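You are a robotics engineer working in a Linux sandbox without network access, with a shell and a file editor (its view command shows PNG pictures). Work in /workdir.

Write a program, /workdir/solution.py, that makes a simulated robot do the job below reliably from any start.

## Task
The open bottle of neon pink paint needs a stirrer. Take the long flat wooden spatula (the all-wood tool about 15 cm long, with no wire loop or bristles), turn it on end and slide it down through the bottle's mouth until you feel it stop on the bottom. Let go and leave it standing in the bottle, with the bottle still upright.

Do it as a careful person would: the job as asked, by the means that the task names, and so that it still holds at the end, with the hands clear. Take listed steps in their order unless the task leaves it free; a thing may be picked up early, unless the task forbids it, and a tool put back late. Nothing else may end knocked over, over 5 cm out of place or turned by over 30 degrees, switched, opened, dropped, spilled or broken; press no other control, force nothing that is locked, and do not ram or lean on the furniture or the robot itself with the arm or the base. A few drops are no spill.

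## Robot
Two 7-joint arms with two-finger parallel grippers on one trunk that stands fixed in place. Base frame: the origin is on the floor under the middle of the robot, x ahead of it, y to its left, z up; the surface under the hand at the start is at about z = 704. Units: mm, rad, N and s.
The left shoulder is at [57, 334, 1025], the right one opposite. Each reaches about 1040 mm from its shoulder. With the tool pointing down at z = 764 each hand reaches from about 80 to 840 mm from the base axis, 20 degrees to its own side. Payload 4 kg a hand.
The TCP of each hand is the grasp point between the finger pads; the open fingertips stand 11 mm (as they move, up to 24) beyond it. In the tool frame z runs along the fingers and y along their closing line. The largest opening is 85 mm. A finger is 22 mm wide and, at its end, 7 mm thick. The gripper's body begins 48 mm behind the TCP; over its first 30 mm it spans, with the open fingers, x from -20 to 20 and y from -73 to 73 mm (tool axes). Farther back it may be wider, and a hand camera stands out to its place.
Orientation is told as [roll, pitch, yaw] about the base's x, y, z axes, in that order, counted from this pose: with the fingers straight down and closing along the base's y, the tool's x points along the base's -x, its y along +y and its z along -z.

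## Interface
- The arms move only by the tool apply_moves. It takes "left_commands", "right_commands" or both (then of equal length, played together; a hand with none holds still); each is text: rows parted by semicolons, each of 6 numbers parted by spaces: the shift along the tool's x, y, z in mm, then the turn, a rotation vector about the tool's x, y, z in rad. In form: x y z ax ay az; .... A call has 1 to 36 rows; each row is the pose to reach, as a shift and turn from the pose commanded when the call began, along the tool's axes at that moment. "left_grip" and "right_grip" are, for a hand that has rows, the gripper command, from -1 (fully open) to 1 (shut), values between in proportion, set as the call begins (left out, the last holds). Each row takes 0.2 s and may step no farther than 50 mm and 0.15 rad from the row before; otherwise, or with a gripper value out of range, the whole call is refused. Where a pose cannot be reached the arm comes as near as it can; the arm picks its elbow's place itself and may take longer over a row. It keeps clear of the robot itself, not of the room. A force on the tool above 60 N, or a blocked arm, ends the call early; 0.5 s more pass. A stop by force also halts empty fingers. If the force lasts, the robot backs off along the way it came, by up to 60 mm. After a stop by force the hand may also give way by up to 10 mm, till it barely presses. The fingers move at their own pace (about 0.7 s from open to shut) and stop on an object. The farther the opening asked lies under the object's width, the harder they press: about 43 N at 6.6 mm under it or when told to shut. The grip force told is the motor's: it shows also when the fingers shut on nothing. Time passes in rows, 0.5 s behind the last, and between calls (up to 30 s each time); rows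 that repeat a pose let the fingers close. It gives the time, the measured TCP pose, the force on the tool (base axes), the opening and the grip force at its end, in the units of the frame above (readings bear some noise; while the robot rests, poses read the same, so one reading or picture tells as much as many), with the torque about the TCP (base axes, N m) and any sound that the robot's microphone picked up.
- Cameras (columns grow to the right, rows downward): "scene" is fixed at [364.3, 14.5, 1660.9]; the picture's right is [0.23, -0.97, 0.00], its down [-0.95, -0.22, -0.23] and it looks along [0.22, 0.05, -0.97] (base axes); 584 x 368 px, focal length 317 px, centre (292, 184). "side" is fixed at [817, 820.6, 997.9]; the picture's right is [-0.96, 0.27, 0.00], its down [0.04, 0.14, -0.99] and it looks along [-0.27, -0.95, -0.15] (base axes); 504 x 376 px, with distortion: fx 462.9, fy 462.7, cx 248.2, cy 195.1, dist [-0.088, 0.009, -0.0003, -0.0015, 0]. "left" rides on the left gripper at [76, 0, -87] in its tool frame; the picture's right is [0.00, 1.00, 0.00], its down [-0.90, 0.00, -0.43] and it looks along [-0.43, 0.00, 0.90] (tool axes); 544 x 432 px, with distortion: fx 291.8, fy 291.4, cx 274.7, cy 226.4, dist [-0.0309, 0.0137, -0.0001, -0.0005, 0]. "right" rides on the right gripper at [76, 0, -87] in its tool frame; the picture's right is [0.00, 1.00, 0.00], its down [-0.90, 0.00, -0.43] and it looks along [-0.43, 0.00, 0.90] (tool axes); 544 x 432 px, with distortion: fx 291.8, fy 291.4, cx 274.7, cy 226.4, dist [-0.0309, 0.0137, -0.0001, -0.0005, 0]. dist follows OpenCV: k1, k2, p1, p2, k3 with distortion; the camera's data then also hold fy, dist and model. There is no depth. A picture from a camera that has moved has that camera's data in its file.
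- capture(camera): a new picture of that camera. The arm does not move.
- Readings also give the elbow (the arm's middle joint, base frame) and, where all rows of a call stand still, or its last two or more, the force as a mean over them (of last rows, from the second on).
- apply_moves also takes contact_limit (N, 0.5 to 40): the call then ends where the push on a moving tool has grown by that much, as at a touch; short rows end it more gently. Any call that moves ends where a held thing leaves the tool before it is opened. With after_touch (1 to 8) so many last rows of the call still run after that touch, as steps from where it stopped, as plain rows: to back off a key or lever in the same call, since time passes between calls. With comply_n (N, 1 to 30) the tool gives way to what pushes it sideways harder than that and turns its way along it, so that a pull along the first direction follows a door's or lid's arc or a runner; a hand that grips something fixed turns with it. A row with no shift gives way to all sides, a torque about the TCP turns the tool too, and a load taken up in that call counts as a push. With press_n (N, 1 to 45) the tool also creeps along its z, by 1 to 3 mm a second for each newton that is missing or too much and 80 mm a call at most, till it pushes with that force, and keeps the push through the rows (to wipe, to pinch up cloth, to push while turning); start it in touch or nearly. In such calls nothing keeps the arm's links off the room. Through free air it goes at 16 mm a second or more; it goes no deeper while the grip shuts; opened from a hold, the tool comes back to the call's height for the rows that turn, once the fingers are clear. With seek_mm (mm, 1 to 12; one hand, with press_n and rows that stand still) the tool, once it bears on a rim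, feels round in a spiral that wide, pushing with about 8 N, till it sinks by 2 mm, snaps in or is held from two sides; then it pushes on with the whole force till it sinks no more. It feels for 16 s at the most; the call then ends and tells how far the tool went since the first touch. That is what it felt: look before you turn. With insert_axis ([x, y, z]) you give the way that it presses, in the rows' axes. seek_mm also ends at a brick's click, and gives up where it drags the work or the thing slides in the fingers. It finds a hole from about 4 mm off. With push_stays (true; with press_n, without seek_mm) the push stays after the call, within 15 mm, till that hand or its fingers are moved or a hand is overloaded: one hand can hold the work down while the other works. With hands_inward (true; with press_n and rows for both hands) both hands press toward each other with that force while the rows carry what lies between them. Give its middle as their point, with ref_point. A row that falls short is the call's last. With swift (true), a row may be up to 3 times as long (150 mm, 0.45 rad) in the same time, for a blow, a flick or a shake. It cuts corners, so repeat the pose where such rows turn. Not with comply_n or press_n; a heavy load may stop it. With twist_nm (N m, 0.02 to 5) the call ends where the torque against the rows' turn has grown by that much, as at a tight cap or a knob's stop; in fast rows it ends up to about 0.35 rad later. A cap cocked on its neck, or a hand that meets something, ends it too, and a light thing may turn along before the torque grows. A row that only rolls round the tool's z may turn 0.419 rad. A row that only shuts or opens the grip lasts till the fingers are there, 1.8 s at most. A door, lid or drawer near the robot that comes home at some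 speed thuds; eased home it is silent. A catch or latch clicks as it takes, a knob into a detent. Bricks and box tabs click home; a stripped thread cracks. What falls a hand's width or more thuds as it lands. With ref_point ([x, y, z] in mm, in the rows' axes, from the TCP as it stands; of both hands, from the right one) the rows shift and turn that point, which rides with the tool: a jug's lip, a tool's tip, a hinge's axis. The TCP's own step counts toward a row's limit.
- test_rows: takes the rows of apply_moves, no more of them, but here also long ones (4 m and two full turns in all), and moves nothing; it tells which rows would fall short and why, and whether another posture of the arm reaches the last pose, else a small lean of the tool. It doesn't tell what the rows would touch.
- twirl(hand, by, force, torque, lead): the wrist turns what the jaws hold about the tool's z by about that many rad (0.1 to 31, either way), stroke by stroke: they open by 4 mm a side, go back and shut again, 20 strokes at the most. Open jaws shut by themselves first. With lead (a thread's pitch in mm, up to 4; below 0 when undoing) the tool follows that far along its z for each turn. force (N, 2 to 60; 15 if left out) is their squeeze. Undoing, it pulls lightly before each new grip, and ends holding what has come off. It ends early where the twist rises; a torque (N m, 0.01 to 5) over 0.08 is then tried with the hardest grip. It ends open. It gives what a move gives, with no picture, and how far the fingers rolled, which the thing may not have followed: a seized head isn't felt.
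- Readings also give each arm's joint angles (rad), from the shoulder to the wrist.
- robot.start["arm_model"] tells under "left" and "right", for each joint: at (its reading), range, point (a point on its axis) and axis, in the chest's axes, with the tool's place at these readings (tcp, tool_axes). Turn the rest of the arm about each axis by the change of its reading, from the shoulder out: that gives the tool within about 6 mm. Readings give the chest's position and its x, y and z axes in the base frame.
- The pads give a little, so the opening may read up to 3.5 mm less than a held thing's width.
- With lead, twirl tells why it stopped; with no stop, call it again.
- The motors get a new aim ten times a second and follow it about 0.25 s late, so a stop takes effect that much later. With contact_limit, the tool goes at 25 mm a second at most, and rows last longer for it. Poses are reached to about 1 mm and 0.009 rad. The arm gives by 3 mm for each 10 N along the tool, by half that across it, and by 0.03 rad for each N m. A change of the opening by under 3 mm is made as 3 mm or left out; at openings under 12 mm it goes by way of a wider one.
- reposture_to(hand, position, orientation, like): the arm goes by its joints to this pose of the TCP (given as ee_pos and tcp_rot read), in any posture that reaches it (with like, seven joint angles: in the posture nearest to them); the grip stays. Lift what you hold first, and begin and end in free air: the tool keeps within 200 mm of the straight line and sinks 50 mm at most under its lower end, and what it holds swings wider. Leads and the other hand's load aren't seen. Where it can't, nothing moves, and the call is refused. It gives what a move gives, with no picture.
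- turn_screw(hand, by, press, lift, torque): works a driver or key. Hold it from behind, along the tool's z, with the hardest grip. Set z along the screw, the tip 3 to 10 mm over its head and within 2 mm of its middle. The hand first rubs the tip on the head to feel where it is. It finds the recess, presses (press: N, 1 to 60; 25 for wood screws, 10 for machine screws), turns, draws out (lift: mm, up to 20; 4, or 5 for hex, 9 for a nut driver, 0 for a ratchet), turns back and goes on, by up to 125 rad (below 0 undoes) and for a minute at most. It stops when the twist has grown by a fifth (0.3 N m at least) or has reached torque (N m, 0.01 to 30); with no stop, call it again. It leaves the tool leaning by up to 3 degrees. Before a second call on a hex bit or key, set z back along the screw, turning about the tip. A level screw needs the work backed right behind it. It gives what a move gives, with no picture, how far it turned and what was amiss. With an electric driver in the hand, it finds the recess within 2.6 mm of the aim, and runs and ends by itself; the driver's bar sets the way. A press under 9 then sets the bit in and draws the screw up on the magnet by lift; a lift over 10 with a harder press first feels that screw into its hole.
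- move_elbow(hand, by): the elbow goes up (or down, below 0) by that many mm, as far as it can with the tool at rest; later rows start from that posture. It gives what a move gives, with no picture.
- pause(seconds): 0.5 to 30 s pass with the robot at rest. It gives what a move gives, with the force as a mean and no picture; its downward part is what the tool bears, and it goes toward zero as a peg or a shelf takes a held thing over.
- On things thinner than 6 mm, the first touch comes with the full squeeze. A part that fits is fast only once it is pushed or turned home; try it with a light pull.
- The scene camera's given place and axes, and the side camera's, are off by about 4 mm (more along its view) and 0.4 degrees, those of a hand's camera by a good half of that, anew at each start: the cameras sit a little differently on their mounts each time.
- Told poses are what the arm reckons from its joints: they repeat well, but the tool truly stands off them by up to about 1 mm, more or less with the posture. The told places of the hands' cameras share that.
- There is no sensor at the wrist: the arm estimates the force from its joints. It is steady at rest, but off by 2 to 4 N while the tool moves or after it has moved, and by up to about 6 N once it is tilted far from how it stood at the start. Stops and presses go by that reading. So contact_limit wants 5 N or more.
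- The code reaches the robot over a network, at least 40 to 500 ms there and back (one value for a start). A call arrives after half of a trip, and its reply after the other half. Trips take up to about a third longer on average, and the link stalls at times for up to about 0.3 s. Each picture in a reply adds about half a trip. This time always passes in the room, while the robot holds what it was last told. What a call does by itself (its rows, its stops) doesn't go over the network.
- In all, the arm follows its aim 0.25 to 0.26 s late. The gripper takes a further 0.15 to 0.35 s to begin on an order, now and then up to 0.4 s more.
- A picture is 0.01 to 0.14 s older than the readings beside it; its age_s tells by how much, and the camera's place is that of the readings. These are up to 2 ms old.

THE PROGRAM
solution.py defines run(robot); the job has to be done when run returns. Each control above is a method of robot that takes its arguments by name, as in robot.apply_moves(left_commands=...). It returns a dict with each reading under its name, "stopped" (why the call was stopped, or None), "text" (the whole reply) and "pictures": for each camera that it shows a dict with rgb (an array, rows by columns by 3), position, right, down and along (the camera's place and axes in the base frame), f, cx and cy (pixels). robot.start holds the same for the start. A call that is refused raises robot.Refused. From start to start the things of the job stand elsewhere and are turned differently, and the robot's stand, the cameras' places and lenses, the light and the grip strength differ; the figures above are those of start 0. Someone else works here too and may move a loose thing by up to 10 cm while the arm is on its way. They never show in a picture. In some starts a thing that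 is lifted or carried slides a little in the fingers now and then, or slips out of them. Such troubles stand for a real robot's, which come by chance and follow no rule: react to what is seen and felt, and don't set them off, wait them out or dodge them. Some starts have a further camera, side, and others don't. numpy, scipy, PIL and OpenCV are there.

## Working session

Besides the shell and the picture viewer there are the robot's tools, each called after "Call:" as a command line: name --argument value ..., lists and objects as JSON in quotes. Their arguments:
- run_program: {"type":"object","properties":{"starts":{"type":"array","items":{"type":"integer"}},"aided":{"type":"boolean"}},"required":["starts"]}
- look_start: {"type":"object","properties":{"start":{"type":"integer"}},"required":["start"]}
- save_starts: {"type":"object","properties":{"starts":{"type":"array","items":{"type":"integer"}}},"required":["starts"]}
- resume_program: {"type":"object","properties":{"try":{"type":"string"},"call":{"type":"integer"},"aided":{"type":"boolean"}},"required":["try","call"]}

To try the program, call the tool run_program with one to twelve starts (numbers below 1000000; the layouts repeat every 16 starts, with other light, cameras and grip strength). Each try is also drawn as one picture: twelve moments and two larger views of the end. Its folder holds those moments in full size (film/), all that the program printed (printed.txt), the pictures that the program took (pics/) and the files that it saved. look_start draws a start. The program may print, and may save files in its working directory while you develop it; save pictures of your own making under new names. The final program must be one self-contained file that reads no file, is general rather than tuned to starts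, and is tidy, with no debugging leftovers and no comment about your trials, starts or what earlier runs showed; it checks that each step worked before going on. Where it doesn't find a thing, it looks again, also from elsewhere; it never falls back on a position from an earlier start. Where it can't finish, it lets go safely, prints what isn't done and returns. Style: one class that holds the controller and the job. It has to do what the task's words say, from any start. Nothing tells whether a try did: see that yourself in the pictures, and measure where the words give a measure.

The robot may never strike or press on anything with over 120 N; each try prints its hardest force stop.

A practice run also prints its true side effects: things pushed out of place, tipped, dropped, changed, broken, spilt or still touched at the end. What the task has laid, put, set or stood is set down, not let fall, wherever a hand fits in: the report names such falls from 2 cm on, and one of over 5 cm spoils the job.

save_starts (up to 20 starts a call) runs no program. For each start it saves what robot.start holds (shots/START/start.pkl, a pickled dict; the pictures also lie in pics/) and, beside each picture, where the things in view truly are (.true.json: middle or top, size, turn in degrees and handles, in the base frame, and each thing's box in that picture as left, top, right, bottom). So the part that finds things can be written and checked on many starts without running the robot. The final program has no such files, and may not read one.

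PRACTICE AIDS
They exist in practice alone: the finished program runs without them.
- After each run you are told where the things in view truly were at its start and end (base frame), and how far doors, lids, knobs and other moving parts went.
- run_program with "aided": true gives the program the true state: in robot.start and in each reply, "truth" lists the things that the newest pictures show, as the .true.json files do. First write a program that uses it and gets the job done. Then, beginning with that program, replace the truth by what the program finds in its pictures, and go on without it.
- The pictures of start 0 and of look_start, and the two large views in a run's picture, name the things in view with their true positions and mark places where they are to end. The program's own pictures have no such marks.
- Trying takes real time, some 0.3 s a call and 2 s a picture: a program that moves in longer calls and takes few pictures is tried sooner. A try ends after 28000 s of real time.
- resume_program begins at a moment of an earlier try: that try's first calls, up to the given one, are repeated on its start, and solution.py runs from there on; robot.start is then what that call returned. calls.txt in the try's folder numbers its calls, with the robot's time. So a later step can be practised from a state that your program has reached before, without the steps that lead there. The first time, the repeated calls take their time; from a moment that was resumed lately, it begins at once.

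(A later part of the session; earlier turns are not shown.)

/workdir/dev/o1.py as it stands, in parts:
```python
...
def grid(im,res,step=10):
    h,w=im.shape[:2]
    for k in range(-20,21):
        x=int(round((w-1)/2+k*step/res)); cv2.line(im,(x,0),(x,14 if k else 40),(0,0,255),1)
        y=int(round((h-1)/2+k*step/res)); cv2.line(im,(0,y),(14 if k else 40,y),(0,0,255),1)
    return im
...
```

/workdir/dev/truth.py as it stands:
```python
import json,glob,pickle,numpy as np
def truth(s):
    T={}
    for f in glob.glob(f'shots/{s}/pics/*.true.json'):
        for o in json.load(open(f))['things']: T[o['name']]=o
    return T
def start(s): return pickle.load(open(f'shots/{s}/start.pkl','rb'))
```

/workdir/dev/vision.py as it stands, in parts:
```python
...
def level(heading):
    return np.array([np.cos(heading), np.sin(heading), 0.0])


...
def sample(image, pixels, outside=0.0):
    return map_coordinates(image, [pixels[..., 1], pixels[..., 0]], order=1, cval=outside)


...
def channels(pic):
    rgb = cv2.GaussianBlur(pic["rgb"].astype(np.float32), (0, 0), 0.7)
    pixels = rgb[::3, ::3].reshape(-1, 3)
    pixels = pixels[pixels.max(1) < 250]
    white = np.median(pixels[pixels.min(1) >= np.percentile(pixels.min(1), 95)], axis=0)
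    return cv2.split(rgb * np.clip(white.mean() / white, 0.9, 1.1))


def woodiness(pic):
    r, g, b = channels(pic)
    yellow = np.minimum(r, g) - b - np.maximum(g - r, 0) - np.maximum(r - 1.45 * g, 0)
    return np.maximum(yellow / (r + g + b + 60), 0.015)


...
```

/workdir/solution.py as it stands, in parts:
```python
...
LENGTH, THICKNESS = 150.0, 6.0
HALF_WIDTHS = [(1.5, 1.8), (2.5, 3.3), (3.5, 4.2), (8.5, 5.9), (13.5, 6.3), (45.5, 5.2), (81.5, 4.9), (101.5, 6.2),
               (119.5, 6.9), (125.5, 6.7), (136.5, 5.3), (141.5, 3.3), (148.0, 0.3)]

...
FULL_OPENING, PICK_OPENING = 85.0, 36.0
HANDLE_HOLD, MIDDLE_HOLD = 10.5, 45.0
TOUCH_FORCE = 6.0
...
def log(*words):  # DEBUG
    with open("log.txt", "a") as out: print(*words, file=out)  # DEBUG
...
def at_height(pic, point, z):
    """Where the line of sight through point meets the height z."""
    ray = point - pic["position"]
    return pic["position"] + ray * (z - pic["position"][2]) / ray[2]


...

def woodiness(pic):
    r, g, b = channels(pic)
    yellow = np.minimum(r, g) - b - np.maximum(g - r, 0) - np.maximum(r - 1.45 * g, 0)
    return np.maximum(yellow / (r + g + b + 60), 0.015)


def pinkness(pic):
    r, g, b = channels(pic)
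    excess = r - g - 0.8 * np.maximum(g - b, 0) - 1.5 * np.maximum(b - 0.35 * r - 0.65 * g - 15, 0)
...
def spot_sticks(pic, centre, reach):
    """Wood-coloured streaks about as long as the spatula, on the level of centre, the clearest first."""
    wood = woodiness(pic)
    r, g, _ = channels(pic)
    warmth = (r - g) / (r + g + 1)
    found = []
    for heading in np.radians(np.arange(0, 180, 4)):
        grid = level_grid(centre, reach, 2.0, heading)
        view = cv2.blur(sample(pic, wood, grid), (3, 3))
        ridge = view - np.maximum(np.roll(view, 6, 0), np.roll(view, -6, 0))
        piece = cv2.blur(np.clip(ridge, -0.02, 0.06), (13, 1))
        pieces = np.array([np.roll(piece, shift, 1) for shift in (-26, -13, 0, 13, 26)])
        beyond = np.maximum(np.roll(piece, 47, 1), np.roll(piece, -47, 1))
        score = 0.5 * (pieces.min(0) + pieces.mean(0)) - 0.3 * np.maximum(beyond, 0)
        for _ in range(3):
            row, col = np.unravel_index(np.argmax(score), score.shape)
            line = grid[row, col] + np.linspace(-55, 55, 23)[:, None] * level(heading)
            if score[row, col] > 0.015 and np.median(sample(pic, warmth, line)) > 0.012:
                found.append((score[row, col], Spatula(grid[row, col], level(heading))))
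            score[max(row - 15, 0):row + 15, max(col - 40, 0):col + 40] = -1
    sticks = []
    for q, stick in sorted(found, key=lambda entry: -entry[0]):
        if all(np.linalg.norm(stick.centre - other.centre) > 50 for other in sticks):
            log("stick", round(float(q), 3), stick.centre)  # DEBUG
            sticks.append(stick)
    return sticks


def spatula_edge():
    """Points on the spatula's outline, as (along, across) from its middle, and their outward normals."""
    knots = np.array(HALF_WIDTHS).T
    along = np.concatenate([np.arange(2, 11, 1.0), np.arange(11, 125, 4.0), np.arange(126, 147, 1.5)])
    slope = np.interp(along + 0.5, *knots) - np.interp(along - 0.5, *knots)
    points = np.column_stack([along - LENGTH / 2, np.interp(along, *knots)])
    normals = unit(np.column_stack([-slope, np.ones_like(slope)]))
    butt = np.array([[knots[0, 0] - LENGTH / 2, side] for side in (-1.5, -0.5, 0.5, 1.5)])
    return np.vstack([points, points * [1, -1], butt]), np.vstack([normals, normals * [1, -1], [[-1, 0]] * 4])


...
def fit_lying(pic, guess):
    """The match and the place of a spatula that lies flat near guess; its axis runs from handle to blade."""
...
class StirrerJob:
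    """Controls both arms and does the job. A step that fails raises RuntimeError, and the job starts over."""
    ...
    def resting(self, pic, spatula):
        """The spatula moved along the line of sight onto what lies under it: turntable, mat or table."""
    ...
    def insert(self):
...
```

View /workdir/dev/t.png

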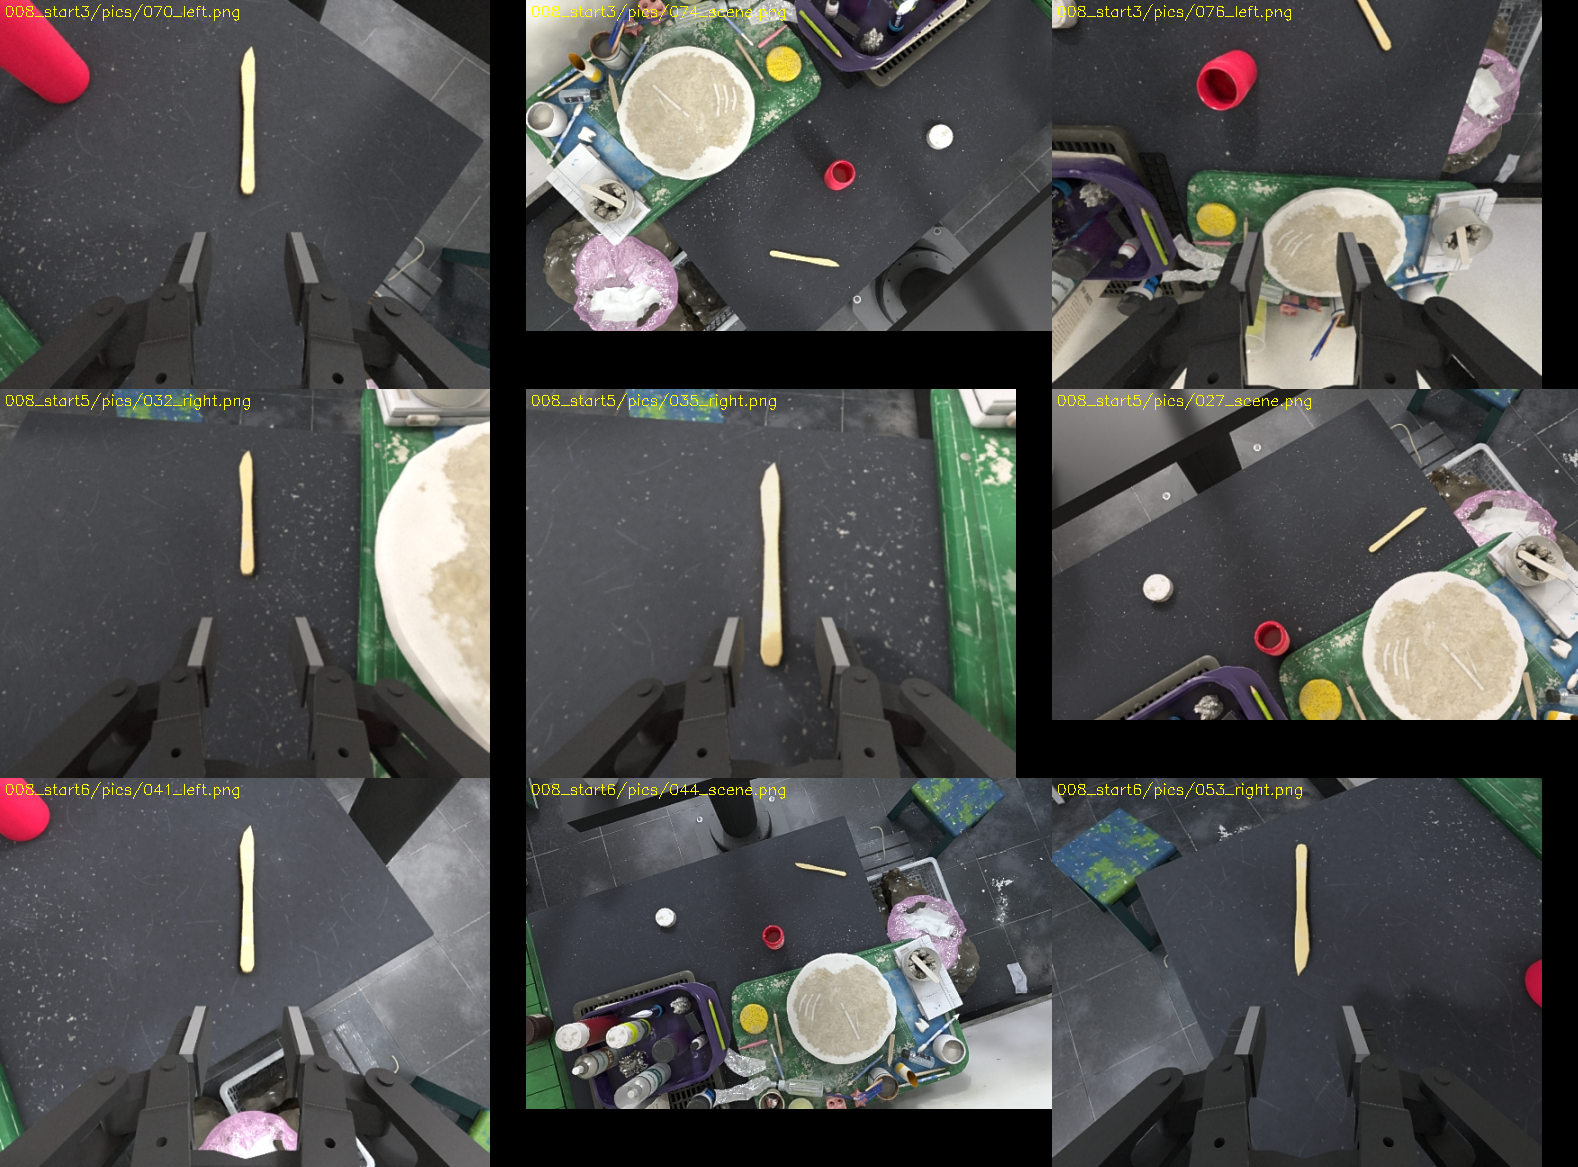

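```bash
cd /workdir && cat > dev/data.py <<'EOF'
import json,glob,re,ast,cv2,numpy as np
def loadpic(png):
    d=json.load(open(png[:-4]+'.json'))
    d['rgb']=cv2.imread(png)[:,:,::-1].copy()
    for k in('position','right','down','along'): d[k]=np.array(d[k],float)
    return d
def looks(run):
    """(png, cam, truth spatula, truth bottle, following lines) for an aided run"""
    L=open(run+'/log.txt').read().split('\n')
    pngs=[p for p in sorted(glob.glob(run+'/pics/*.png')) if '/000_' not in p]
    idx=[i for i,l in enumerate(L) if l.startswith('look ')]
    assert len(idx)==len(pngs),(run,len(idx),len(pngs))
    out=[]
    for i,p in zip(idx,pngs):
        _,cam,rest=L[i].split(' ',2); T=ast.literal_eval(rest)
        sp=[t for t in T if t[0].startswith('wooden')]; bo=[t for t in T if t[0].startswith('neon')]
        out.append((p,cam,sp[0] if sp else None,bo[0] if bo else None,L[i+1]))
    return out
EOF
cat runs/008_start3/pics/070_left.json | head -c 700; echo
cat > dev/t5.py <<'EOF'
import sys; sys.path.insert(0,'.'); sys.path.insert(0,'dev')
import numpy as np, solution as S
from data import *
np.set_printoptions(precision=3,suppress=True,linewidth=200)
for run in sorted(glob.glob('runs/008_*')):
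    seen=set()
    for p,cam,sp,bo,nxt in looks(run):
        if sp is None or 'true hold' in nxt or sp[3]>5: continue
        key=(cam,sp[1][2])
        if key in seen: continue
        seen.add(key)
        pic=loadpic(p); line=np.array(sp[1])+[0,0,2]+np.linspace(-50,50,21)[:,None]*S.level(np.radians(sp[2]))
        raw=[np.median(S.sample(pic,pic['rgb'][...,k].astype(float),line)) for k in range(3)]
        ch=S.channels(pic); bal=[np.median(S.sample(pic,c,line)) for c in ch]
        print(p[5:],sp[1][2],np.round(raw),np.round(bal),round(np.median(S.sample(pic,S.woodiness(pic),line)),3))
EOF
python3 dev/t5.py
```

```text
{"position": [485.9, 287.8, 934.9], "right": [-0.6436, 0.7653, -0.0002], "down": [0.7551, 0.635, -0.1634], "along": [-0.1248, -0.1053, -0.9866], "f": 291.8, "cx": 274.7, "cy": 226.4, "fy": 291.4, "dist": [-0.0309, 0.0137, -0.0001, -0.0005, 0], "model": "radial", "age_s": 0.027}
008_start1/pics/003_scene.png 783.0 [254. 234. 173.] [241. 231. 180.] 0.074
008_start1/pics/010_right.png 783.0 [232. 204. 142.] [222. 203. 150.] 0.084
008_start10/pics/003_scene.png 783.0 [242. 217. 161.] [236. 220. 168.] 0.078
008_start10/pics/008_right.png 783.0 [251. 237. 185.] [248. 235. 184.] 0.067
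008_start10/pics/029_scene.png 707.0 [231. 206. 151.] [230. 208. 153.] 0.076
008_start13/pics/004_scene.png 783.0 [217. 213. 165.] [224. 206. 156.] 0.077
008_start13/pics/009_right.png 783.0 [255. 248. 181.] [253. 245. 185.] 0.08
008_start13/pics/041_left.png 707.0 [255. 255. 197.] [259. 246. 202.] 0.058
008_start13/pics/089_scene.png 737.0 [195. 193. 159.] [191. 173. 138.] 0.072
008_start3/pics/004_scene.png 783.0 [250. 228. 164.] [244. 226. 168.] 0.082
008_start3/pics/009_left.png 783.0 [255. 233. 164.] [249. 232. 167.] 0.091
008_start3/pics/032_right.png 783.0 [254. 244. 182.] [251. 244. 184.] 0.081
008_start3/pics/070_left.png 707.0 [255. 253. 198.] [254. 255. 198.] 0.074
008_start3/pics/074_scene.png 707.0 [163. 147. 114.] [157. 146. 117.] 0.063
008_start3/pics/081_right.png 707.0 [0. 0. 0.] [0. 0. 0.] 0.0
008_start5/pics/004_scene.png 783.0 [243. 224. 173.] [231. 221. 175.] 0.064
008_start5/pics/009_left.png 783.0 [232. 212. 150.] [228. 209. 155.] 0.084
008_start5/pics/023_scene.png 707.0 [213. 199. 160.] [184. 179. 151.] 0.064
008_start5/pics/032_right.png 707.0 [234. 222. 179.] [213. 211. 184.] 0.051
008_start5/pics/045_left.png 707.0 [224. 209. 161.] [205. 191. 155.] 0.064
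008_start6/pics/003_scene.png 783.0 [215. 197. 147.] [217. 196. 148.] 0.077
008_start6/pics/008_right.png 783.0 [228. 210. 152.] [231. 209. 152.] 0.086
008_start6/pics/041_left.png 707.0 [255. 255. 215.] [256. 258. 210.] 0.055
008_start6/pics/044_scene.png 707.0 [237. 224. 176.] [235. 218. 171.] 0.066
008_start6/pics/053_right.png 707.0 [226. 208. 153.] [235. 207. 148.] 0.092
```

```bash
cd /workdir && grep -h "true hold" runs/008_start{1,6,13}/log.txt | cut -c1-90; cat > dev/t6.py <<'EOF'
import sys; sys.path.insert(0,'.'); sys.path.insert(0,'dev')
import numpy as np, solution as S
from data import *
rows=[]
for run in sorted(glob.glob('runs/008_*')):
    seen={}
    for p,cam,sp,bo,nxt in looks(run):
        if sp is None or cam=='scene' or 'true hold' in nxt or sp[3]>5: continue
        pic=loadpic(p)
        if pic['position'][2]-sp[1][2]>170: continue
        key=(cam,sp[1][2])
        a=S.level(np.radians(sp[2]+180)); c=np.array(sp[1])+[0,0,2]
        if abs((pic['position']-c)@np.cross(S.UP,a))>25: continue
        if key in seen: continue
        seen[key]=1
        u,v=np.meshgrid(np.arange(-85,85,1/7),np.arange(-12,12,1/7))
        P=c+u[...,None]*a+v[...,None]*np.cross(S.UP,a)
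        im=np.dstack([S.sample(pic,pic['rgb'][...,k].astype(float),P) for k in (2,1,0)]).astype(np.uint8).copy()
        for x in (-75,0,75): cv2.line(im,(int((x+85)*7),0),(int((x+85)*7),170),(0,0,255),1)
        cv2.putText(im,p[9:]+' cam at %d'%((pic['position']-c)@a),(100,14),0,0.5,(255,0,0),1)
        rows.append(im)
cv2.imwrite('dev/t.png',np.vstack(rows))
EOF
python3 dev/t6.py
```

```text
   true hold 9.705215902225376 true centre in tool [33.1 -0.8 71.7]
   true hold 9.365958125141304 true centre in tool [32.2 -0.2 72.9]
   true hold 7.802972310379431 true centre in tool [33.   0.6 74.3]
   true hold 6.161623835860709 true centre in tool [33.8  0.2 75.7]
   true hold 6.316846056252842 true centre in tool [23.8 -0.2 82.1]
   true hold 46.24622744793292 true centre in tool [10.4 -0.5 43.1]
   true hold 45.573187178181534 true centre in tool [10.7 -0.6 43.7]
   true hold 42.17813459156278 true centre in tool [13.   0.8 46.2]
   true hold 42.50609961793909 true centre in tool [12.5  0.1 46.2]
   true hold 9.171705930649367 true centre in tool [33.2  1.9 72.3]
   true hold 9.284347568424366 true centre in tool [32.8  2.4 72.4]
   true hold 9.17641634520173 true centre in tool [32.7  1.9 72.7]
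   true hold 8.224024573694194 true centre in tool [33.3  1.9 73.5]
   true hold 9.222011151884246 true centre in tool [32.5  2.4 72.8]
   true hold 9.929850438030641 true centre in tool [32.5  1.1 72. ]
   true hold 9.656786465478277 true centre in tool [32.9  2.  71.9]
   true hold 9.80629626472816 true centre in tool [32.9  1.3 71.8]
   true hold 10.122887763843991 true centre in tool [32.5  1.8 71.7]
```

View /workdir/dev/t.png

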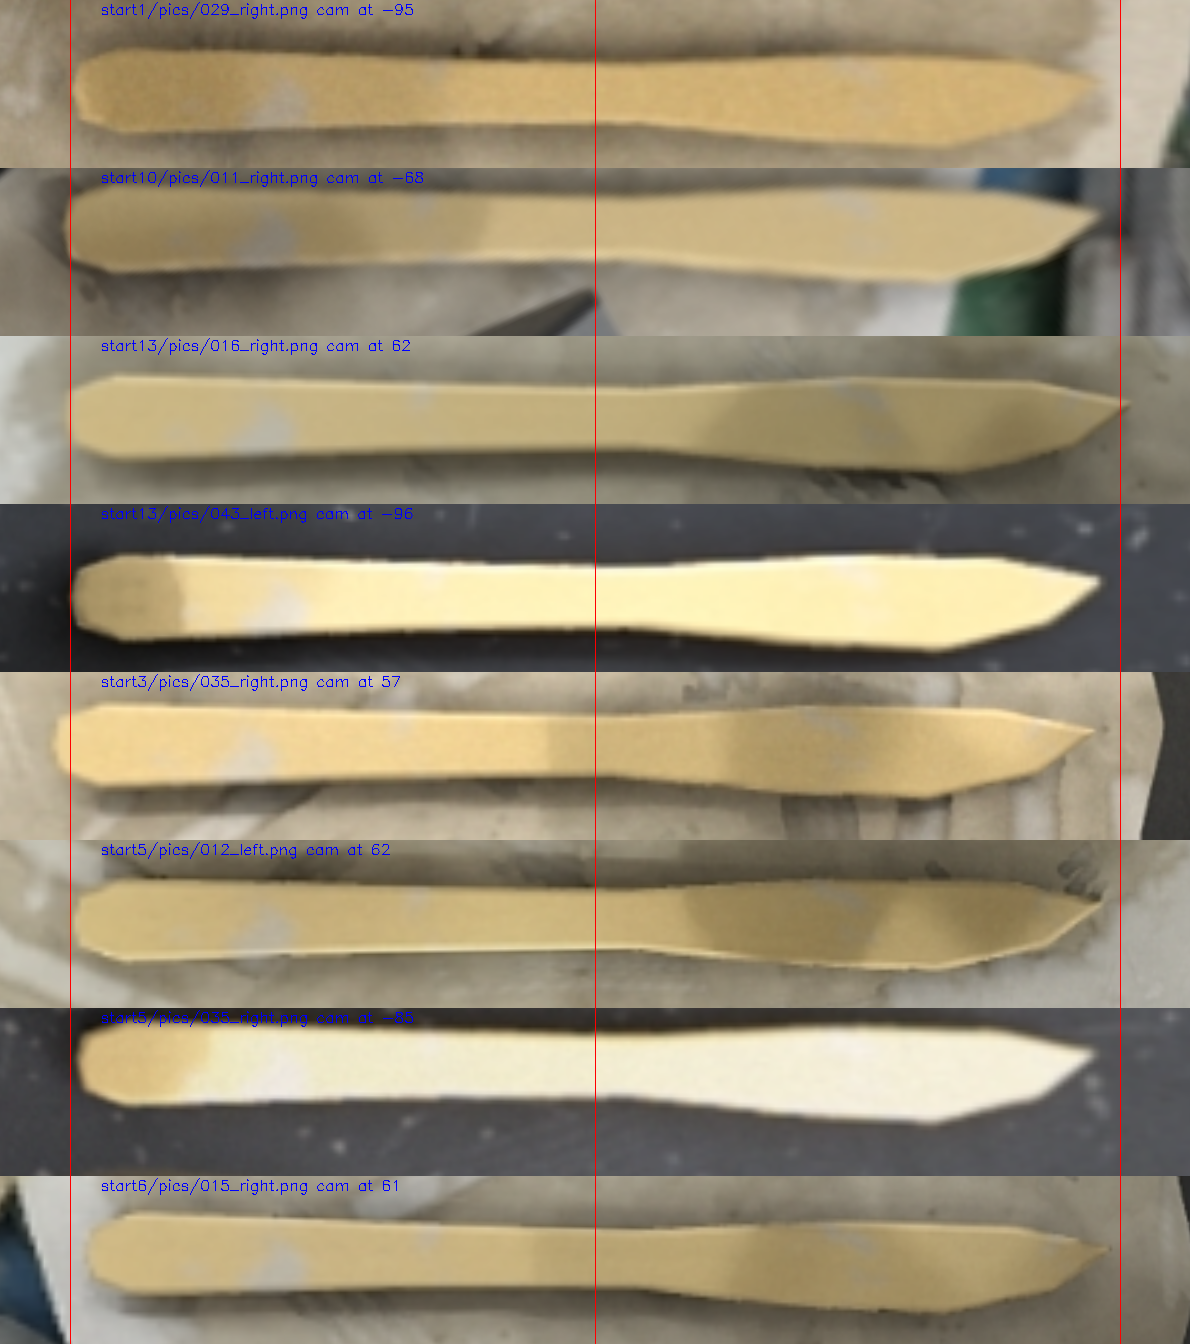

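```bash
cd /workdir && grep -v '^stick\|^lying\|^->' runs/008_start1/log.txt | sed 's/q \[.*\]//' | cut -c1-150 | tail -42; echo; grep -v '^stick\|^lying\|^test' runs/008_start13/log.txt | sed 's/q \[.*\]//' | cut -c1-130 | grep -v "^   t" | sed -n 3,90p
```

```text
   t 40.1 right corner [795.1 214.5 794.5] F [-1.3, -3.3, 0.1] open 36.8 0.1   
look right [('wooden mo', [857.0, 240.0, 783.0], -157.0, 0)]
   t 41.5 right corner [796.1 215.6 786.2] F [-0.1, -1.8, -0.9] open 36.8 0.0   
   t 45.2 right corner [797.  215.6 779.1] F [-0.4, -2.3, 1.4] open 36.8 0.5  stopped in row 15 (right hand): the force on the tool changed by as much
   t 46.0 right corner [797.  214.2 779.7] F [-0.2, -0.8, -0.7] open 36.8 0.2   
   t 48.1 right corner [796.8 214.6 780.1] F [-0.6, -1.5, -0.6] open 12.0 33.6   
   t 49.5 right corner [797.3 214.5 811. ] F [-0.7, -1.4, -2.2] open 12.0 33.9   
look right [('wooden mo', [857.0, 241.0, 814.0], -157.0, 0)]
   true hold 9.705215902225376 true centre in tool [33.1 -0.8 71.7]
held 0.639 pitch, yaw deg [ 0.4 -0.5] aside, slide [-1.6 -0.1]
   fit centre in tool [32.3 -2.1 71.2]
   t 55.4 right corner [399.9 -56.6 997.6] F [0.7, -0.1, -1.8] open 12.0 33.6   
look right [('wooden mo', [401.0, -58.0, 932.0], -26.0, 91), ('neon pink', [368.0, -9.0, 766.0], -177.0, 0)]
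   true hold 9.365958125141304 true centre in tool [32.2 -0.2 72.9]
held 0.821 pitch, yaw deg [ 2.  -0.1] aside, slide [-1.3 -0.1]
   fit centre in tool [31.  -1.4 72.3]
bottle [(0.88, array([371.7, -10.8, 704. ]))]
   t 57.4 right corner [367.5  -7.1 980.1] F [0.4, -2.1, -1.6] open 12.0 34.3   
look right [('wooden mo', [369.0, -10.0, 913.0], 85.0, 89), ('neon pink', [368.0, -9.0, 766.0], -177.0, 0)]
   true hold 7.802972310379431 true centre in tool [33.   0.6 74.3]
held 0.821 pitch, yaw deg [1.6 0.1] aside, slide [-1.3  1.6]
   fit centre in tool [32.3 -1.2 73.4]
bottle [(0.96, array([370. ,  -8.8, 704. ]))]
   t 58.5 right corner [366.6  -5.8 977.4] F [-1.1, -0.3, -1.2] open 12.0 33.7   
   t 61.1 right corner [365.8  -5.7 947.8] F [-1.2, -0.4, -0.5] open 12.0 33.2   
look right [('wooden mo', [367.0, -8.0, 879.0], 43.0, 90), ('neon pink', [368.0, -9.0, 766.0], -177.0, 0)]
   true hold 6.161623835860709 true centre in tool [33.8  0.2 75.7]
held 0.703 pitch, yaw deg [21.4 -0.1] aside, slide [-1.3  2.5]
   fit centre in tool [12.6 -1.4 85.1]
bottle [(0.96, array([370.2,  -9.3, 704. ]))]
   t 65.2 right corner [366.   -5.8 862.5] F [-0.4, -0.9, -1.6] open 12.0 34.4   
   t 69.6 right corner [366.1  -5.4 848.6] F [-0.7, -0.8, -0.7] open 12.0 34.1  stopped in row 19 (right hand): the force on the tool changed by as mu
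tip [369.3  -7.3 707.7] True
look right [('wooden mo', [375.0, -17.0, 782.0], 121.0, 80), ('neon pink', [368.0, -9.0, 766.0], -176.0, 0)]
   true hold 6.316846056252842 true centre in tool [23.8 -0.2 82.1]
   t 71.7 right corner [366.7  -6.7 848.7] F [-0.7, -0.7, -1.5] open 22.0 0.2   
   t 72.7 right corner [366.8  -6.3 860.8] F [-1.4, -1.2, -1.5] open 22.0 0.1   
   t 74.7 right corner [383.3 -29.5 946.1] F [-1.8, -0.4, -2.6] open 22.0 0.1   
look right [('wooden mo', [369.0, -10.0, 781.0], 123.0, 73), ('neon pink', [368.0, -9.0, 766.0], -176.0, 0)]
bottle [(0.95, array([371.7, -10.4, 704. ]))]
mouth 0.169
   t 80.6 right corner [ 378.8 -436.2 1003.6] F [-1.5, 0.9, -0.8] open 22.0 0.0   

plate [875. 100. 780.]
hover ('right', True, 10.5) [50.  0.]
look right [('wooden mo', [818.0, 130.0, 783.0], 73.0, 0)]
-> centre [817.3 126.2 785. ] or [818.3 129.3 785. ]
hover ('right', False, 45.0) [50.  0.]
look right [('wooden mo', [818.0, 130.0, 783.0], 73.0, 0)]
-> centre [817.1 126.4 785. ] or [818.  129.3 785. ]
look right [('wooden mo', [818.0, 130.0, 783.0], 73.0, 0)]
-> centre [817.5 127.6 785. ] or [818.2 129.9 785. ]
look right [('wooden mo', [819.0, 130.0, 813.0], 73.0, 0)]
held 0.664 pitch, yaw deg [-4.4  0.7] aside, slide [0.2 0. ]
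   fit centre in tool [12.3  0.5 43. ]
lay Spatula(centre=array([615.,  52., 709.]), axis=array([-0.2, -1. , -0. ]))
look right [('wooden mo', [615.0, 55.0, 858.0], 79.0, 0), ('neon pink', [407.0, 32.0, 766.0], 66.0, 0)]
held 0.72 pitch, yaw deg [-4.3  0.7] aside, slide [-0.   0.1]
   fit centre in tool [12.3  0.3 43.1]
hover ('left', True, 10.5) [50.  0.]
look left [('wooden mo', [617.0, 55.0, 707.0], 80.0, 0)]
-> centre [620.1  57.4 709. ] or [620.2  58.  709. ]
look left [('wooden mo', [617.0, 55.0, 707.0], 80.0, 0), ('neon pink', [407.0, 32.0, 766.0], 66.0, 0)]
look left [('wooden mo', [617.0, 55.0, 707.0], 80.0, 0)]
-> centre [619.9  57.8 709. ] or [619.6  56.5 709. ]
hover ('left', True, 10.5) [50.  0.]
look left [('wooden mo', [617.0, 55.0, 707.0], 80.0, 0)]
-> centre [620.9  56.8 709. ] or [621.2  58.5 709. ]
look left [('wooden mo', [617.0, 55.0, 707.0], 80.0, 0), ('neon pink', [407.0, 32.0, 766.0], 66.0, 0)]
look left [('wooden mo', [617.0, 55.0, 707.0], 80.0, 0)]
hover ('left', True, 10.5) [50.  0.]
look left [('wooden mo', [617.0, 55.0, 707.0], 80.0, 0)]
-> centre [620.   57.7 709. ] or [619.8  56.2 709. ]
look left [('wooden mo', [617.0, 55.0, 707.0], 80.0, 0), ('neon pink', [407.0, 32.0, 766.0], 66.0, 0)]
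look left [('wooden mo', [617.0, 55.0, 707.0], 80.0, 0)]
-> centre [619.8  57.8 709. ] or [619.6  57.1 709. ]
hover ('left', True, 10.5) [50.  0.]
look left [('wooden mo', [617.0, 55.0, 707.0], 80.0, 0)]
-> centre [619.8  57.7 709. ] or [619.6  56.2 709. ]
look left [('wooden mo', [617.0, 55.0, 707.0], 80.0, 0), ('neon pink', [407.0, 32.0, 766.0], 66.0, 0)]
look left [('wooden mo', [617.0, 55.0, 707.0], 80.0, 0)]
-> centre [620.1  57.7 709. ] or [619.9  56.3 709. ]
hover ('left', True, 10.5) [50.  0.]
look left [('wooden mo', [617.0, 55.0, 707.0], 80.0, 0)]
-> centre [619.9  57.6 709. ] or [619.7  56.6 709. ]
look left [('wooden mo', [617.0, 55.0, 707.0], 80.0, 0), ('neon pink', [407.0, 32.0, 766.0], 66.0, 0)]
-> centre [619.6  55.8 709. ] or [620.1  58.5 709. ]
look left [('wooden mo', [618.0, 55.0, 737.0], 78.0, 0), ('neon pink', [407.0, 32.0, 766.0], 66.0, 0)]
held 0.198 pitch, yaw deg [1.8 1.7] aside, slide [-2.1  0.7]
TROUBLE the spatula is not to be seen in the fingers
look scene [('wooden mo', [618.0, 55.0, 737.0], 78.0, 0), ('neon pink', [407.0, 32.0, 766.0], 66.0, 0)]
lay Spatula(centre=array([615.,  52., 709.]), axis=array([-0.2, -1. ,  0. ]))
look left [('wooden mo', [613.0, 51.0, 857.0], 78.0, 0), ('neon pink', [407.0, 32.0, 766.0], 66.0, 0)]
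held 0.637 pitch, yaw deg [1.3 1.6] aside, slide [-1.9  0.8]
   fit centre in tool [32.2 -0.1 72.5]
hover ('left', True, 10.5) [50.  0.]
look left [('wooden mo', [612.0, 51.0, 707.0], 77.0, 0)]
-> centre [615.3  53.8 709. ] or [614.9  52.2 709. ]
look left [('wooden mo', [612.0, 51.0, 707.0], 77.0, 0), ('neon pink', [407.0, 32.0, 766.0], 66.0, 0)]
-> centre [614.8  51.7 709. ] or [615.4  54.5 709. ]
look left [('wooden mo', [613.0, 51.0, 737.0], 76.0, 0), ('neon pink', [407.0, 32.0, 766.0], 66.0, 0)]
held 0.236 pitch, yaw deg [1.7 1.3] aside, slide [-1.8  0.4]
TROUBLE the spatula is not to be seen in the fingers
look scene [('wooden mo', [613.0, 51.0, 737.0], 76.0, 0), ('neon pink', [407.0, 32.0, 766.0], 66.0, 0)]
lay Spatula(centre=array([615.,  52., 709.]), axis=array([-0.2, -1. ,  0. ]))
look left [('wooden mo', [613.0, 50.0, 856.0], 78.0, 0), ('neon pink', [407.0, 32.0, 766.0], 66.0, 0)]
held 0.644 pitch, yaw deg [1.  1.3] aside, slide [-2.3  0.9]
   fit centre in tool [32.5 -0.8 72.4]
hover ('left', True, 10.5) [50.  0.]
look left [('wooden mo', [614.0, 51.0, 707.0], 78.0, 0)]
-> centre [617.1  53.8 709. ] or [616.9  52.3 709. ]
look left [('wooden mo', [614.0, 51.0, 707.0], 78.0, 0), ('neon pink', [407.0, 32.0, 766.0], 66.0, 0)]
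-> centre [617.2  51.7 709. ] or [617.7  53.9 709. ]
look left [('wooden mo', [615.0, 51.0, 737.0], 77.0, 0), ('neon pink', [407.0, 32.0, 766.0], 66.0, 0)]
held 0.514 pitch, yaw deg [1.2 1.5] aside, slide [-2.2  0.9]
   fit centre in tool [32.2 -0.4 72.5]
look left [('wooden mo', [360.0, -5.0, 934.0], -26.0, 89), ('neon pink', [407.0, 32.0, 766.0], 66.0, 0)]
held 0.728 pitch, yaw deg [1.7 1.7] aside, slide [-1.8 -0. ]
   fit centre in tool [31.2  0.1 72.1]
bottle [(0.87, array([407.2,  29.5, 704. ]))]
look left [('wooden mo', [409.0, 30.0, 915.0], -10.0, 88), ('neon pink', [407.0, 32.0, 766.0], 66.0, 0)]
held 0.721 pitch, yaw deg [1.4 1.6] aside, slide [-1.6 -0.7]
   fit centre in tool [31.1  0.2 71.5]
bottle [(0.94, array([409.2,  31.9, 704. ]))]
look left [('wooden mo', [411.0, 32.0, 881.0], -16.0, 89), ('neon pink', [407.0, 32.0, 766.0], 66.0, 0)]
held 0.713 pitch, yaw deg [1.4 1.8] aside, slide [-1.9  0.2]
   fit centre in tool [31.7  0.1 72.1]
bottle [(0.87, array([408.6,  31.5, 704. ]))]
tip [407.   35.2 708.2] True
look left [('wooden mo', [407.0, 34.0, 783.0], -18.0, 88), ('neon pink', [407.0, 32.0, 766.0], 66.0, 0)]
look left [('wooden mo', [412.0, 31.0, 782.0], -27.0, 87), ('neon pink', [407.0, 32.0, 766.0], 66.0, 0)]
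```

```bash
cd /workdir && python3 - <<'EOF'
s=open('solution.py').read()
def rep(a,b,n=1):
    global s
    assert s.count(a)>=1,a
    s=s.replace(a,b)
rep('''HALF_WIDTHS = [(1.5, 1.8), (2.5, 3.3), (3.5, 4.2), (8.5, 5.9), (13.5, 6.3), (45.5, 5.2), (81.5, 4.9), (101.5, 6.2),
               (119.5, 6.9), (125.5, 6.7), (136.5, 5.3), (141.5, 3.3), (148.0, 0.3)]''',
'''HALF_WIDTHS = [(0.0, 1.8), (1.2, 3.6), (7.0, 6.0), (45.0, 5.2), (80.0, 4.6), (105.0, 6.5), (124.0, 6.8), (133.0, 5.3),
               (139.0, 3.7), (148.0, 0.2)]''')
rep('np.arange(2, 11, 1.0), np.arange(11, 125, 4.0)','np.arange(1, 10, 1.0), np.arange(11, 125, 4.0)')
rep('HANDLE_HOLD, MIDDLE_HOLD = 10.5, 45.0','HANDLE_HOLD, MIDDLE_HOLD = 12.0, 45.0')
rep('''def woodiness(pic):
    r, g, b = channels(pic)
    yellow = np.minimum(r, g) - b - np.maximum(g - r, 0) - np.maximum(r - 1.45 * g, 0)
    return np.maximum(yellow / (r + g + b + 60), 0.015)
''','''def woodiness(pic):
    """How much each pixel looks like pale wood: yellowish, or burnt out to white against a dark ground."""
    r, g, b = channels(pic)
    yellow = np.minimum(r, g) - b - np.maximum(g - r, 0) - np.maximum(r - 1.45 * g, 0)
    ground = cv2.morphologyEx(g, cv2.MORPH_OPEN, np.ones((41, 41)))
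    glare = np.clip((g - 190) / 40, 0, 1) * (ground < 130) * (r > b + 5)
    return np.maximum(np.maximum(yellow / (r + g + b + 60), 0.08 * glare), 0.015)
''')
rep('''    r, g, _ = channels(pic)
    warmth = (r - g) / (r + g + 1)
''','')
rep('''            line = grid[row, col] + np.linspace(-55, 55, 23)[:, None] * level(heading)
            if score[row, col] > 0.015 and np.median(sample(pic, warmth, line)) > 0.012:
''','''            if score[row, col] > 0.015:
''')
open('solution.py','w').write(s)
EOF
cat > dev/t7.py <<'EOF'
import sys; sys.path.insert(0,'.'); sys.path.insert(0,'dev')
import numpy as np, solution as S
from data import *
from truth import start
from multiprocessing import Pool
np.set_printoptions(precision=1,suppress=True,linewidth=200)
S.log=lambda *a:None
class R: pass
def one(a):
    run,p,cam,sp,plate=a
    pic=loadpic(p); c=np.array(sp[1])+[0,0,2]; ax=S.level(np.radians(sp[2]+180))
    r=R(); r.start=start(0); job=S.StirrerJob(r); job.plate=plate
    if cam=='scene':
        st=[job.resting(pic,s) for s in S.spot_sticks(pic,plate+[-150,-50,6],450)]
        k=[i for i,s in enumerate(st) if np.linalg.norm(s.centre-c)<25]
        return f'{p[5:]} z{sp[1][2]} scene rank {k} of {len(st)} onplate {sum(s.centre[2]>780 for s in st)}'
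    out=f'{p[5:]} z{sp[1][2]} cam {(pic["position"]-c)@ax:.0f} {(pic["position"]-c)[2]:.0f}:'
    for stick in S.spot_sticks(pic,c,200)[:3]:
        q,s=S.fit_lying(pic,stick); h=job.resting(pic,s).centre[2]
        near=min((-1,1),key=lambda e:np.linalg.norm(s.centre+e*s.axis-pic['position'])); arm=near*75*s.axis
        e=S.at_height(pic,s.centre+arm,h)-arm-c
        out+=f' [q{q:.2f} dz{s.centre[2]-h:.0f} al{e@ax:.1f} la{e@np.cross(S.UP,ax):.1f} dir{s.axis@ax:.0f}]'
    return out
J=[]
for run in sorted(glob.glob(sys.argv[1])):
    plate=np.array([float(x) for x in re.search(r'plate \[(.*)\]',open(run+'/log.txt').read())[1].split()]); seen=set()
    for p,cam,sp,bo,nxt in looks(run):
        if sp is None or 'true hold' in nxt or sp[3]>5 or sp[1][2] not in (707,783): continue
        key=(cam,tuple(sp[1]),round(loadpic(p)['position'][2]/30))
        if key not in seen: seen.add(key); J.append((run,p,cam,sp,plate))
for o in Pool(8).map(one,J): print(o)
EOF
nproc; time python3 dev/t7.py 'runs/008_*'
```

```text
2
008_start1/pics/003_scene.png z783.0 scene rank [1] of 4 onplate 1
008_start1/pics/010_right.png z783.0 cam -180 199: [q0.48 dz6 al-1.6 la0.8 dir1] [q0.42 dz-62 al-55.1 la-128.0 dir1]
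008_start1/pics/012_right.png z783.0 cam -120 147: [q0.54 dz6 al-1.0 la0.8 dir1] [q0.14 dz78 al138.9 la-309.4 dir1] [q0.40 dz52 al153.4 la23.3 dir-1]
008_start1/pics/015_right.png z783.0 cam -205 203: [q0.49 dz6 al-1.8 la1.0 dir1] [q0.19 dz62 al97.9 la-260.4 dir1] [q0.37 dz56 al167.0 la13.7 dir1]
008_start10/pics/003_scene.png z783.0 scene rank [1] of 4 onplate 1
008_start10/pics/008_right.png z783.0 cam -149 190: [q0.48 dz4 al-2.3 la-3.1 dir1] [q0.16 dz86 al15.7 la-251.1 dir1]
008_start10/pics/011_right.png z783.0 cam -69 144: [q0.62 dz2 al-1.7 la-3.5 dir1]
008_start10/pics/029_scene.png z707.0 scene rank [1] of 4 onplate 0
008_start10/pics/038_scene.png z707.0 scene rank [1] of 4 onplate 0
008_start10/pics/057_scene.png z707.0 scene rank [1] of 4 onplate 0
008_start10/pics/066_scene.png z707.0 scene rank [1] of 4 onplate 0
008_start13/pics/004_scene.png z783.0 scene rank [1] of 4 onplate 1
008_start13/pics/009_right.png z783.0 cam 165 200: [q0.47 dz9 al5.7 la0.3 dir1] [q0.29 dz60 al-218.4 la275.7 dir1]
008_start13/pics/016_right.png z783.0 cam 63 146: [q0.55 dz3 al2.8 la0.1 dir1]
008_start13/pics/041_left.png z707.0 cam -175 204: [q0.70 dz0 al-1.0 la1.9 dir1]
008_start13/pics/043_left.png z707.0 cam -96 147: [q0.45 dz-4 al0.3 la1.2 dir1]
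008_start13/pics/103_left.png z707.0 cam -179 204: [q0.63 dz3 al-2.1 la2.5 dir1] [q0.63 dz3 al-2.1 la2.5 dir1]
008_start13/pics/105_left.png z707.0 cam -97 146: [q0.42 dz-3 al0.2 la1.7 dir1]
008_start13/pics/127_left.png z707.0 cam -179 204: [q0.67 dz3 al-1.7 la2.5 dir1] [q0.67 dz3 al-1.7 la2.5 dir1]
008_start13/pics/129_left.png z707.0 cam -97 147: [q0.45 dz-4 al0.1 la2.2 dir1]
008_start3/pics/004_scene.png z783.0 scene rank [1] of 4 onplate 1
008_start3/pics/009_left.png z783.0 cam 180 204: [q0.53 dz8 al5.9 la-0.3 dir1] [q0.54 dz55 al-218.7 la100.1 dir1] [q0.29 dz46 al-150.5 la-221.5 dir-1]
008_start3/pics/016_left.png z783.0 cam -26 147:
008_start3/pics/019_left.png z783.0 cam 60 204: [q0.38 dz9 al-2.2 la-0.2 dir-1] [q0.33 dz-83 al-300.8 la92.0 dir-1]
008_start3/pics/032_right.png z783.0 cam 148 203: [q0.41 dz6 al1.6 la-0.7 dir1] [q0.47 dz-8 al-115.8 la319.9 dir-1] [q0.40 dz99 al-326.3 la53.9 dir-1]
008_start3/pics/035_right.png z783.0 cam 57 146: [q0.57 dz1 al-1.5 la-1.3 dir1]
008_start3/pics/070_left.png z707.0 cam -122 226: [q0.67 dz6 al-2.4 la-0.9 dir1] [q0.67 dz6 al-2.4 la-0.9 dir1]
008_start3/pics/074_scene.png z707.0 scene rank [0] of 5 onplate 0
008_start3/pics/076_left.png z707.0 cam 30 419:
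008_start3/pics/081_right.png z707.0 cam 198 418:
008_start5/pics/004_scene.png z783.0 scene rank [0] of 1 onplate 1
008_start5/pics/009_left.png z783.0 cam 135 203: [q0.50 dz7 al4.7 la-1.2 dir1] [q0.13 dz34 al-274.8 la-220.6 dir1]
008_start5/pics/012_left.png z783.0 cam 63 147: [q0.58 dz1 al1.4 la-0.8 dir1]
008_start5/pics/023_scene.png z707.0 scene rank [0] of 1 onplate 0
008_start5/pics/032_right.png z707.0 cam -167 213: [q0.64 dz1 al-1.5 la-4.6 dir1]
008_start5/pics/035_right.png z707.0 cam -85 148: [q0.30 dz-39 al0.0 la-4.9 dir1]
008_start5/pics/045_left.png z707.0 cam -79 420: [q0.41 dz9 al-7.5 la-5.0 dir-1] [q0.35 dz-98 al30.1 la-5.2 dir1]
008_start5/pics/056_right.png z707.0 cam -348 418: [q0.24 dz-40 al-30.6 la1.0 dir1]
008_start6/pics/003_scene.png z783.0 scene rank [1] of 7 onplate 1
008_start6/pics/008_right.png z783.0 cam 170 201: [q0.51 dz2 al5.2 la-0.4 dir1] [q0.39 dz57 al-151.9 la-12.7 dir-1]
008_start6/pics/015_right.png z783.0 cam 61 147: [q0.62 dz-3 al-0.1 la-0.0 dir1] [q0.36 dz66 al-195.4 la-22.6 dir1] [q0.45 dz19 al-57.6 la-7.4 dir1]
008_start6/pics/041_left.png z707.0 cam -120 226: [q0.70 dz4 al-0.1 la-0.3 dir1] [q0.70 dz4 al-0.1 la-0.3 dir1] [q0.70 dz4 al-0.1 la-0.3 dir1]
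008_start6/pics/044_scene.png z707.0 scene rank [1] of 6 onplate 0
008_start6/pics/053_right.png z707.0 cam 157 212: [q0.70 dz6 al4.6 la-0.5 dir1] [q0.63 dz7 al-3.1 la-0.2 dir-1]
008_start6/pics/063_left.png z707.0 cam 79 419: [q0.58 dz10 al4.6 la-1.5 dir1] [q0.53 dz7 al-4.7 la-1.2 dir-1]
008_start6/pics/068_right.png z707.0 cam 309 420: [q0.59 dz15 al7.7 la-0.7 dir1]
real	0m12.791s
user	0m20.245s
sys	0m3.073s
```

```bash
cd /workdir && sed -i 's/ \* (ground < 130) \* (r > b + 5)/ * (ground < 130)/' solution.py && cat > dev/t8.py <<'EOF'
import sys; sys.path.insert(0,'.'); sys.path.insert(0,'dev')
import numpy as np, solution as S
from data import *
ims=[]
for p in sys.argv[1:]:
    pic=loadpic(p); w=S.woodiness(pic)
    ims.append(np.vstack([pic['rgb'][:,150:400,::-1],cv2.cvtColor(np.uint8(np.clip(w/0.12,0,1)*255),cv2.COLOR_GRAY2BGR)[:,150:400]]))
cv2.imwrite('dev/t.png',np.hstack(ims))
EOF
ls runs/008_start13/pics/*left.png | tr '\n' ' ' | sed 's/runs.008_start13.pics.//g'; python3 dev/t8.py runs/008_start5/pics/035_right.png runs/008_start13/pics/{043,088,127,137}_left.png runs/008_start3/pics/047_right.png
```

```text
000_left.png 041_left.png 043_left.png 046_left.png 050_left.png 053_left.png 055_left.png 060_left.png 062_left.png 064_left.png 069_left.png 071_left.png 074_left.png 078_left.png 081_left.png 088_left.png 092_left.png 103_left.png 105_left.png 112_left.png 116_left.png 127_left.png 129_left.png 136_left.png 140_left.png 142_left.png 145_left.png 149_left.png 153_left.png Traceback (most recent call last):
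  File "/workdir/dev/t8.py", line 6, in <module>
    pic=loadpic(p); w=S.woodiness(pic)
  File "/workdir/dev/data.py", line 3, in loadpic
    d=json.load(open(png[:-4]+'.json'))
                ~~~~^^^^^^^^^^^^^^^^^^
FileNotFoundError: [Errno 2] No such file or directory: 'runs/008_start13/pics/137_left.json'
```

```bash
cd /workdir && python3 dev/t8.py runs/008_start5/pics/035_right.png runs/008_start13/pics/{043,088,140}_left.png runs/008_start3/pics/047_right.png
```

```text
(no output)
```

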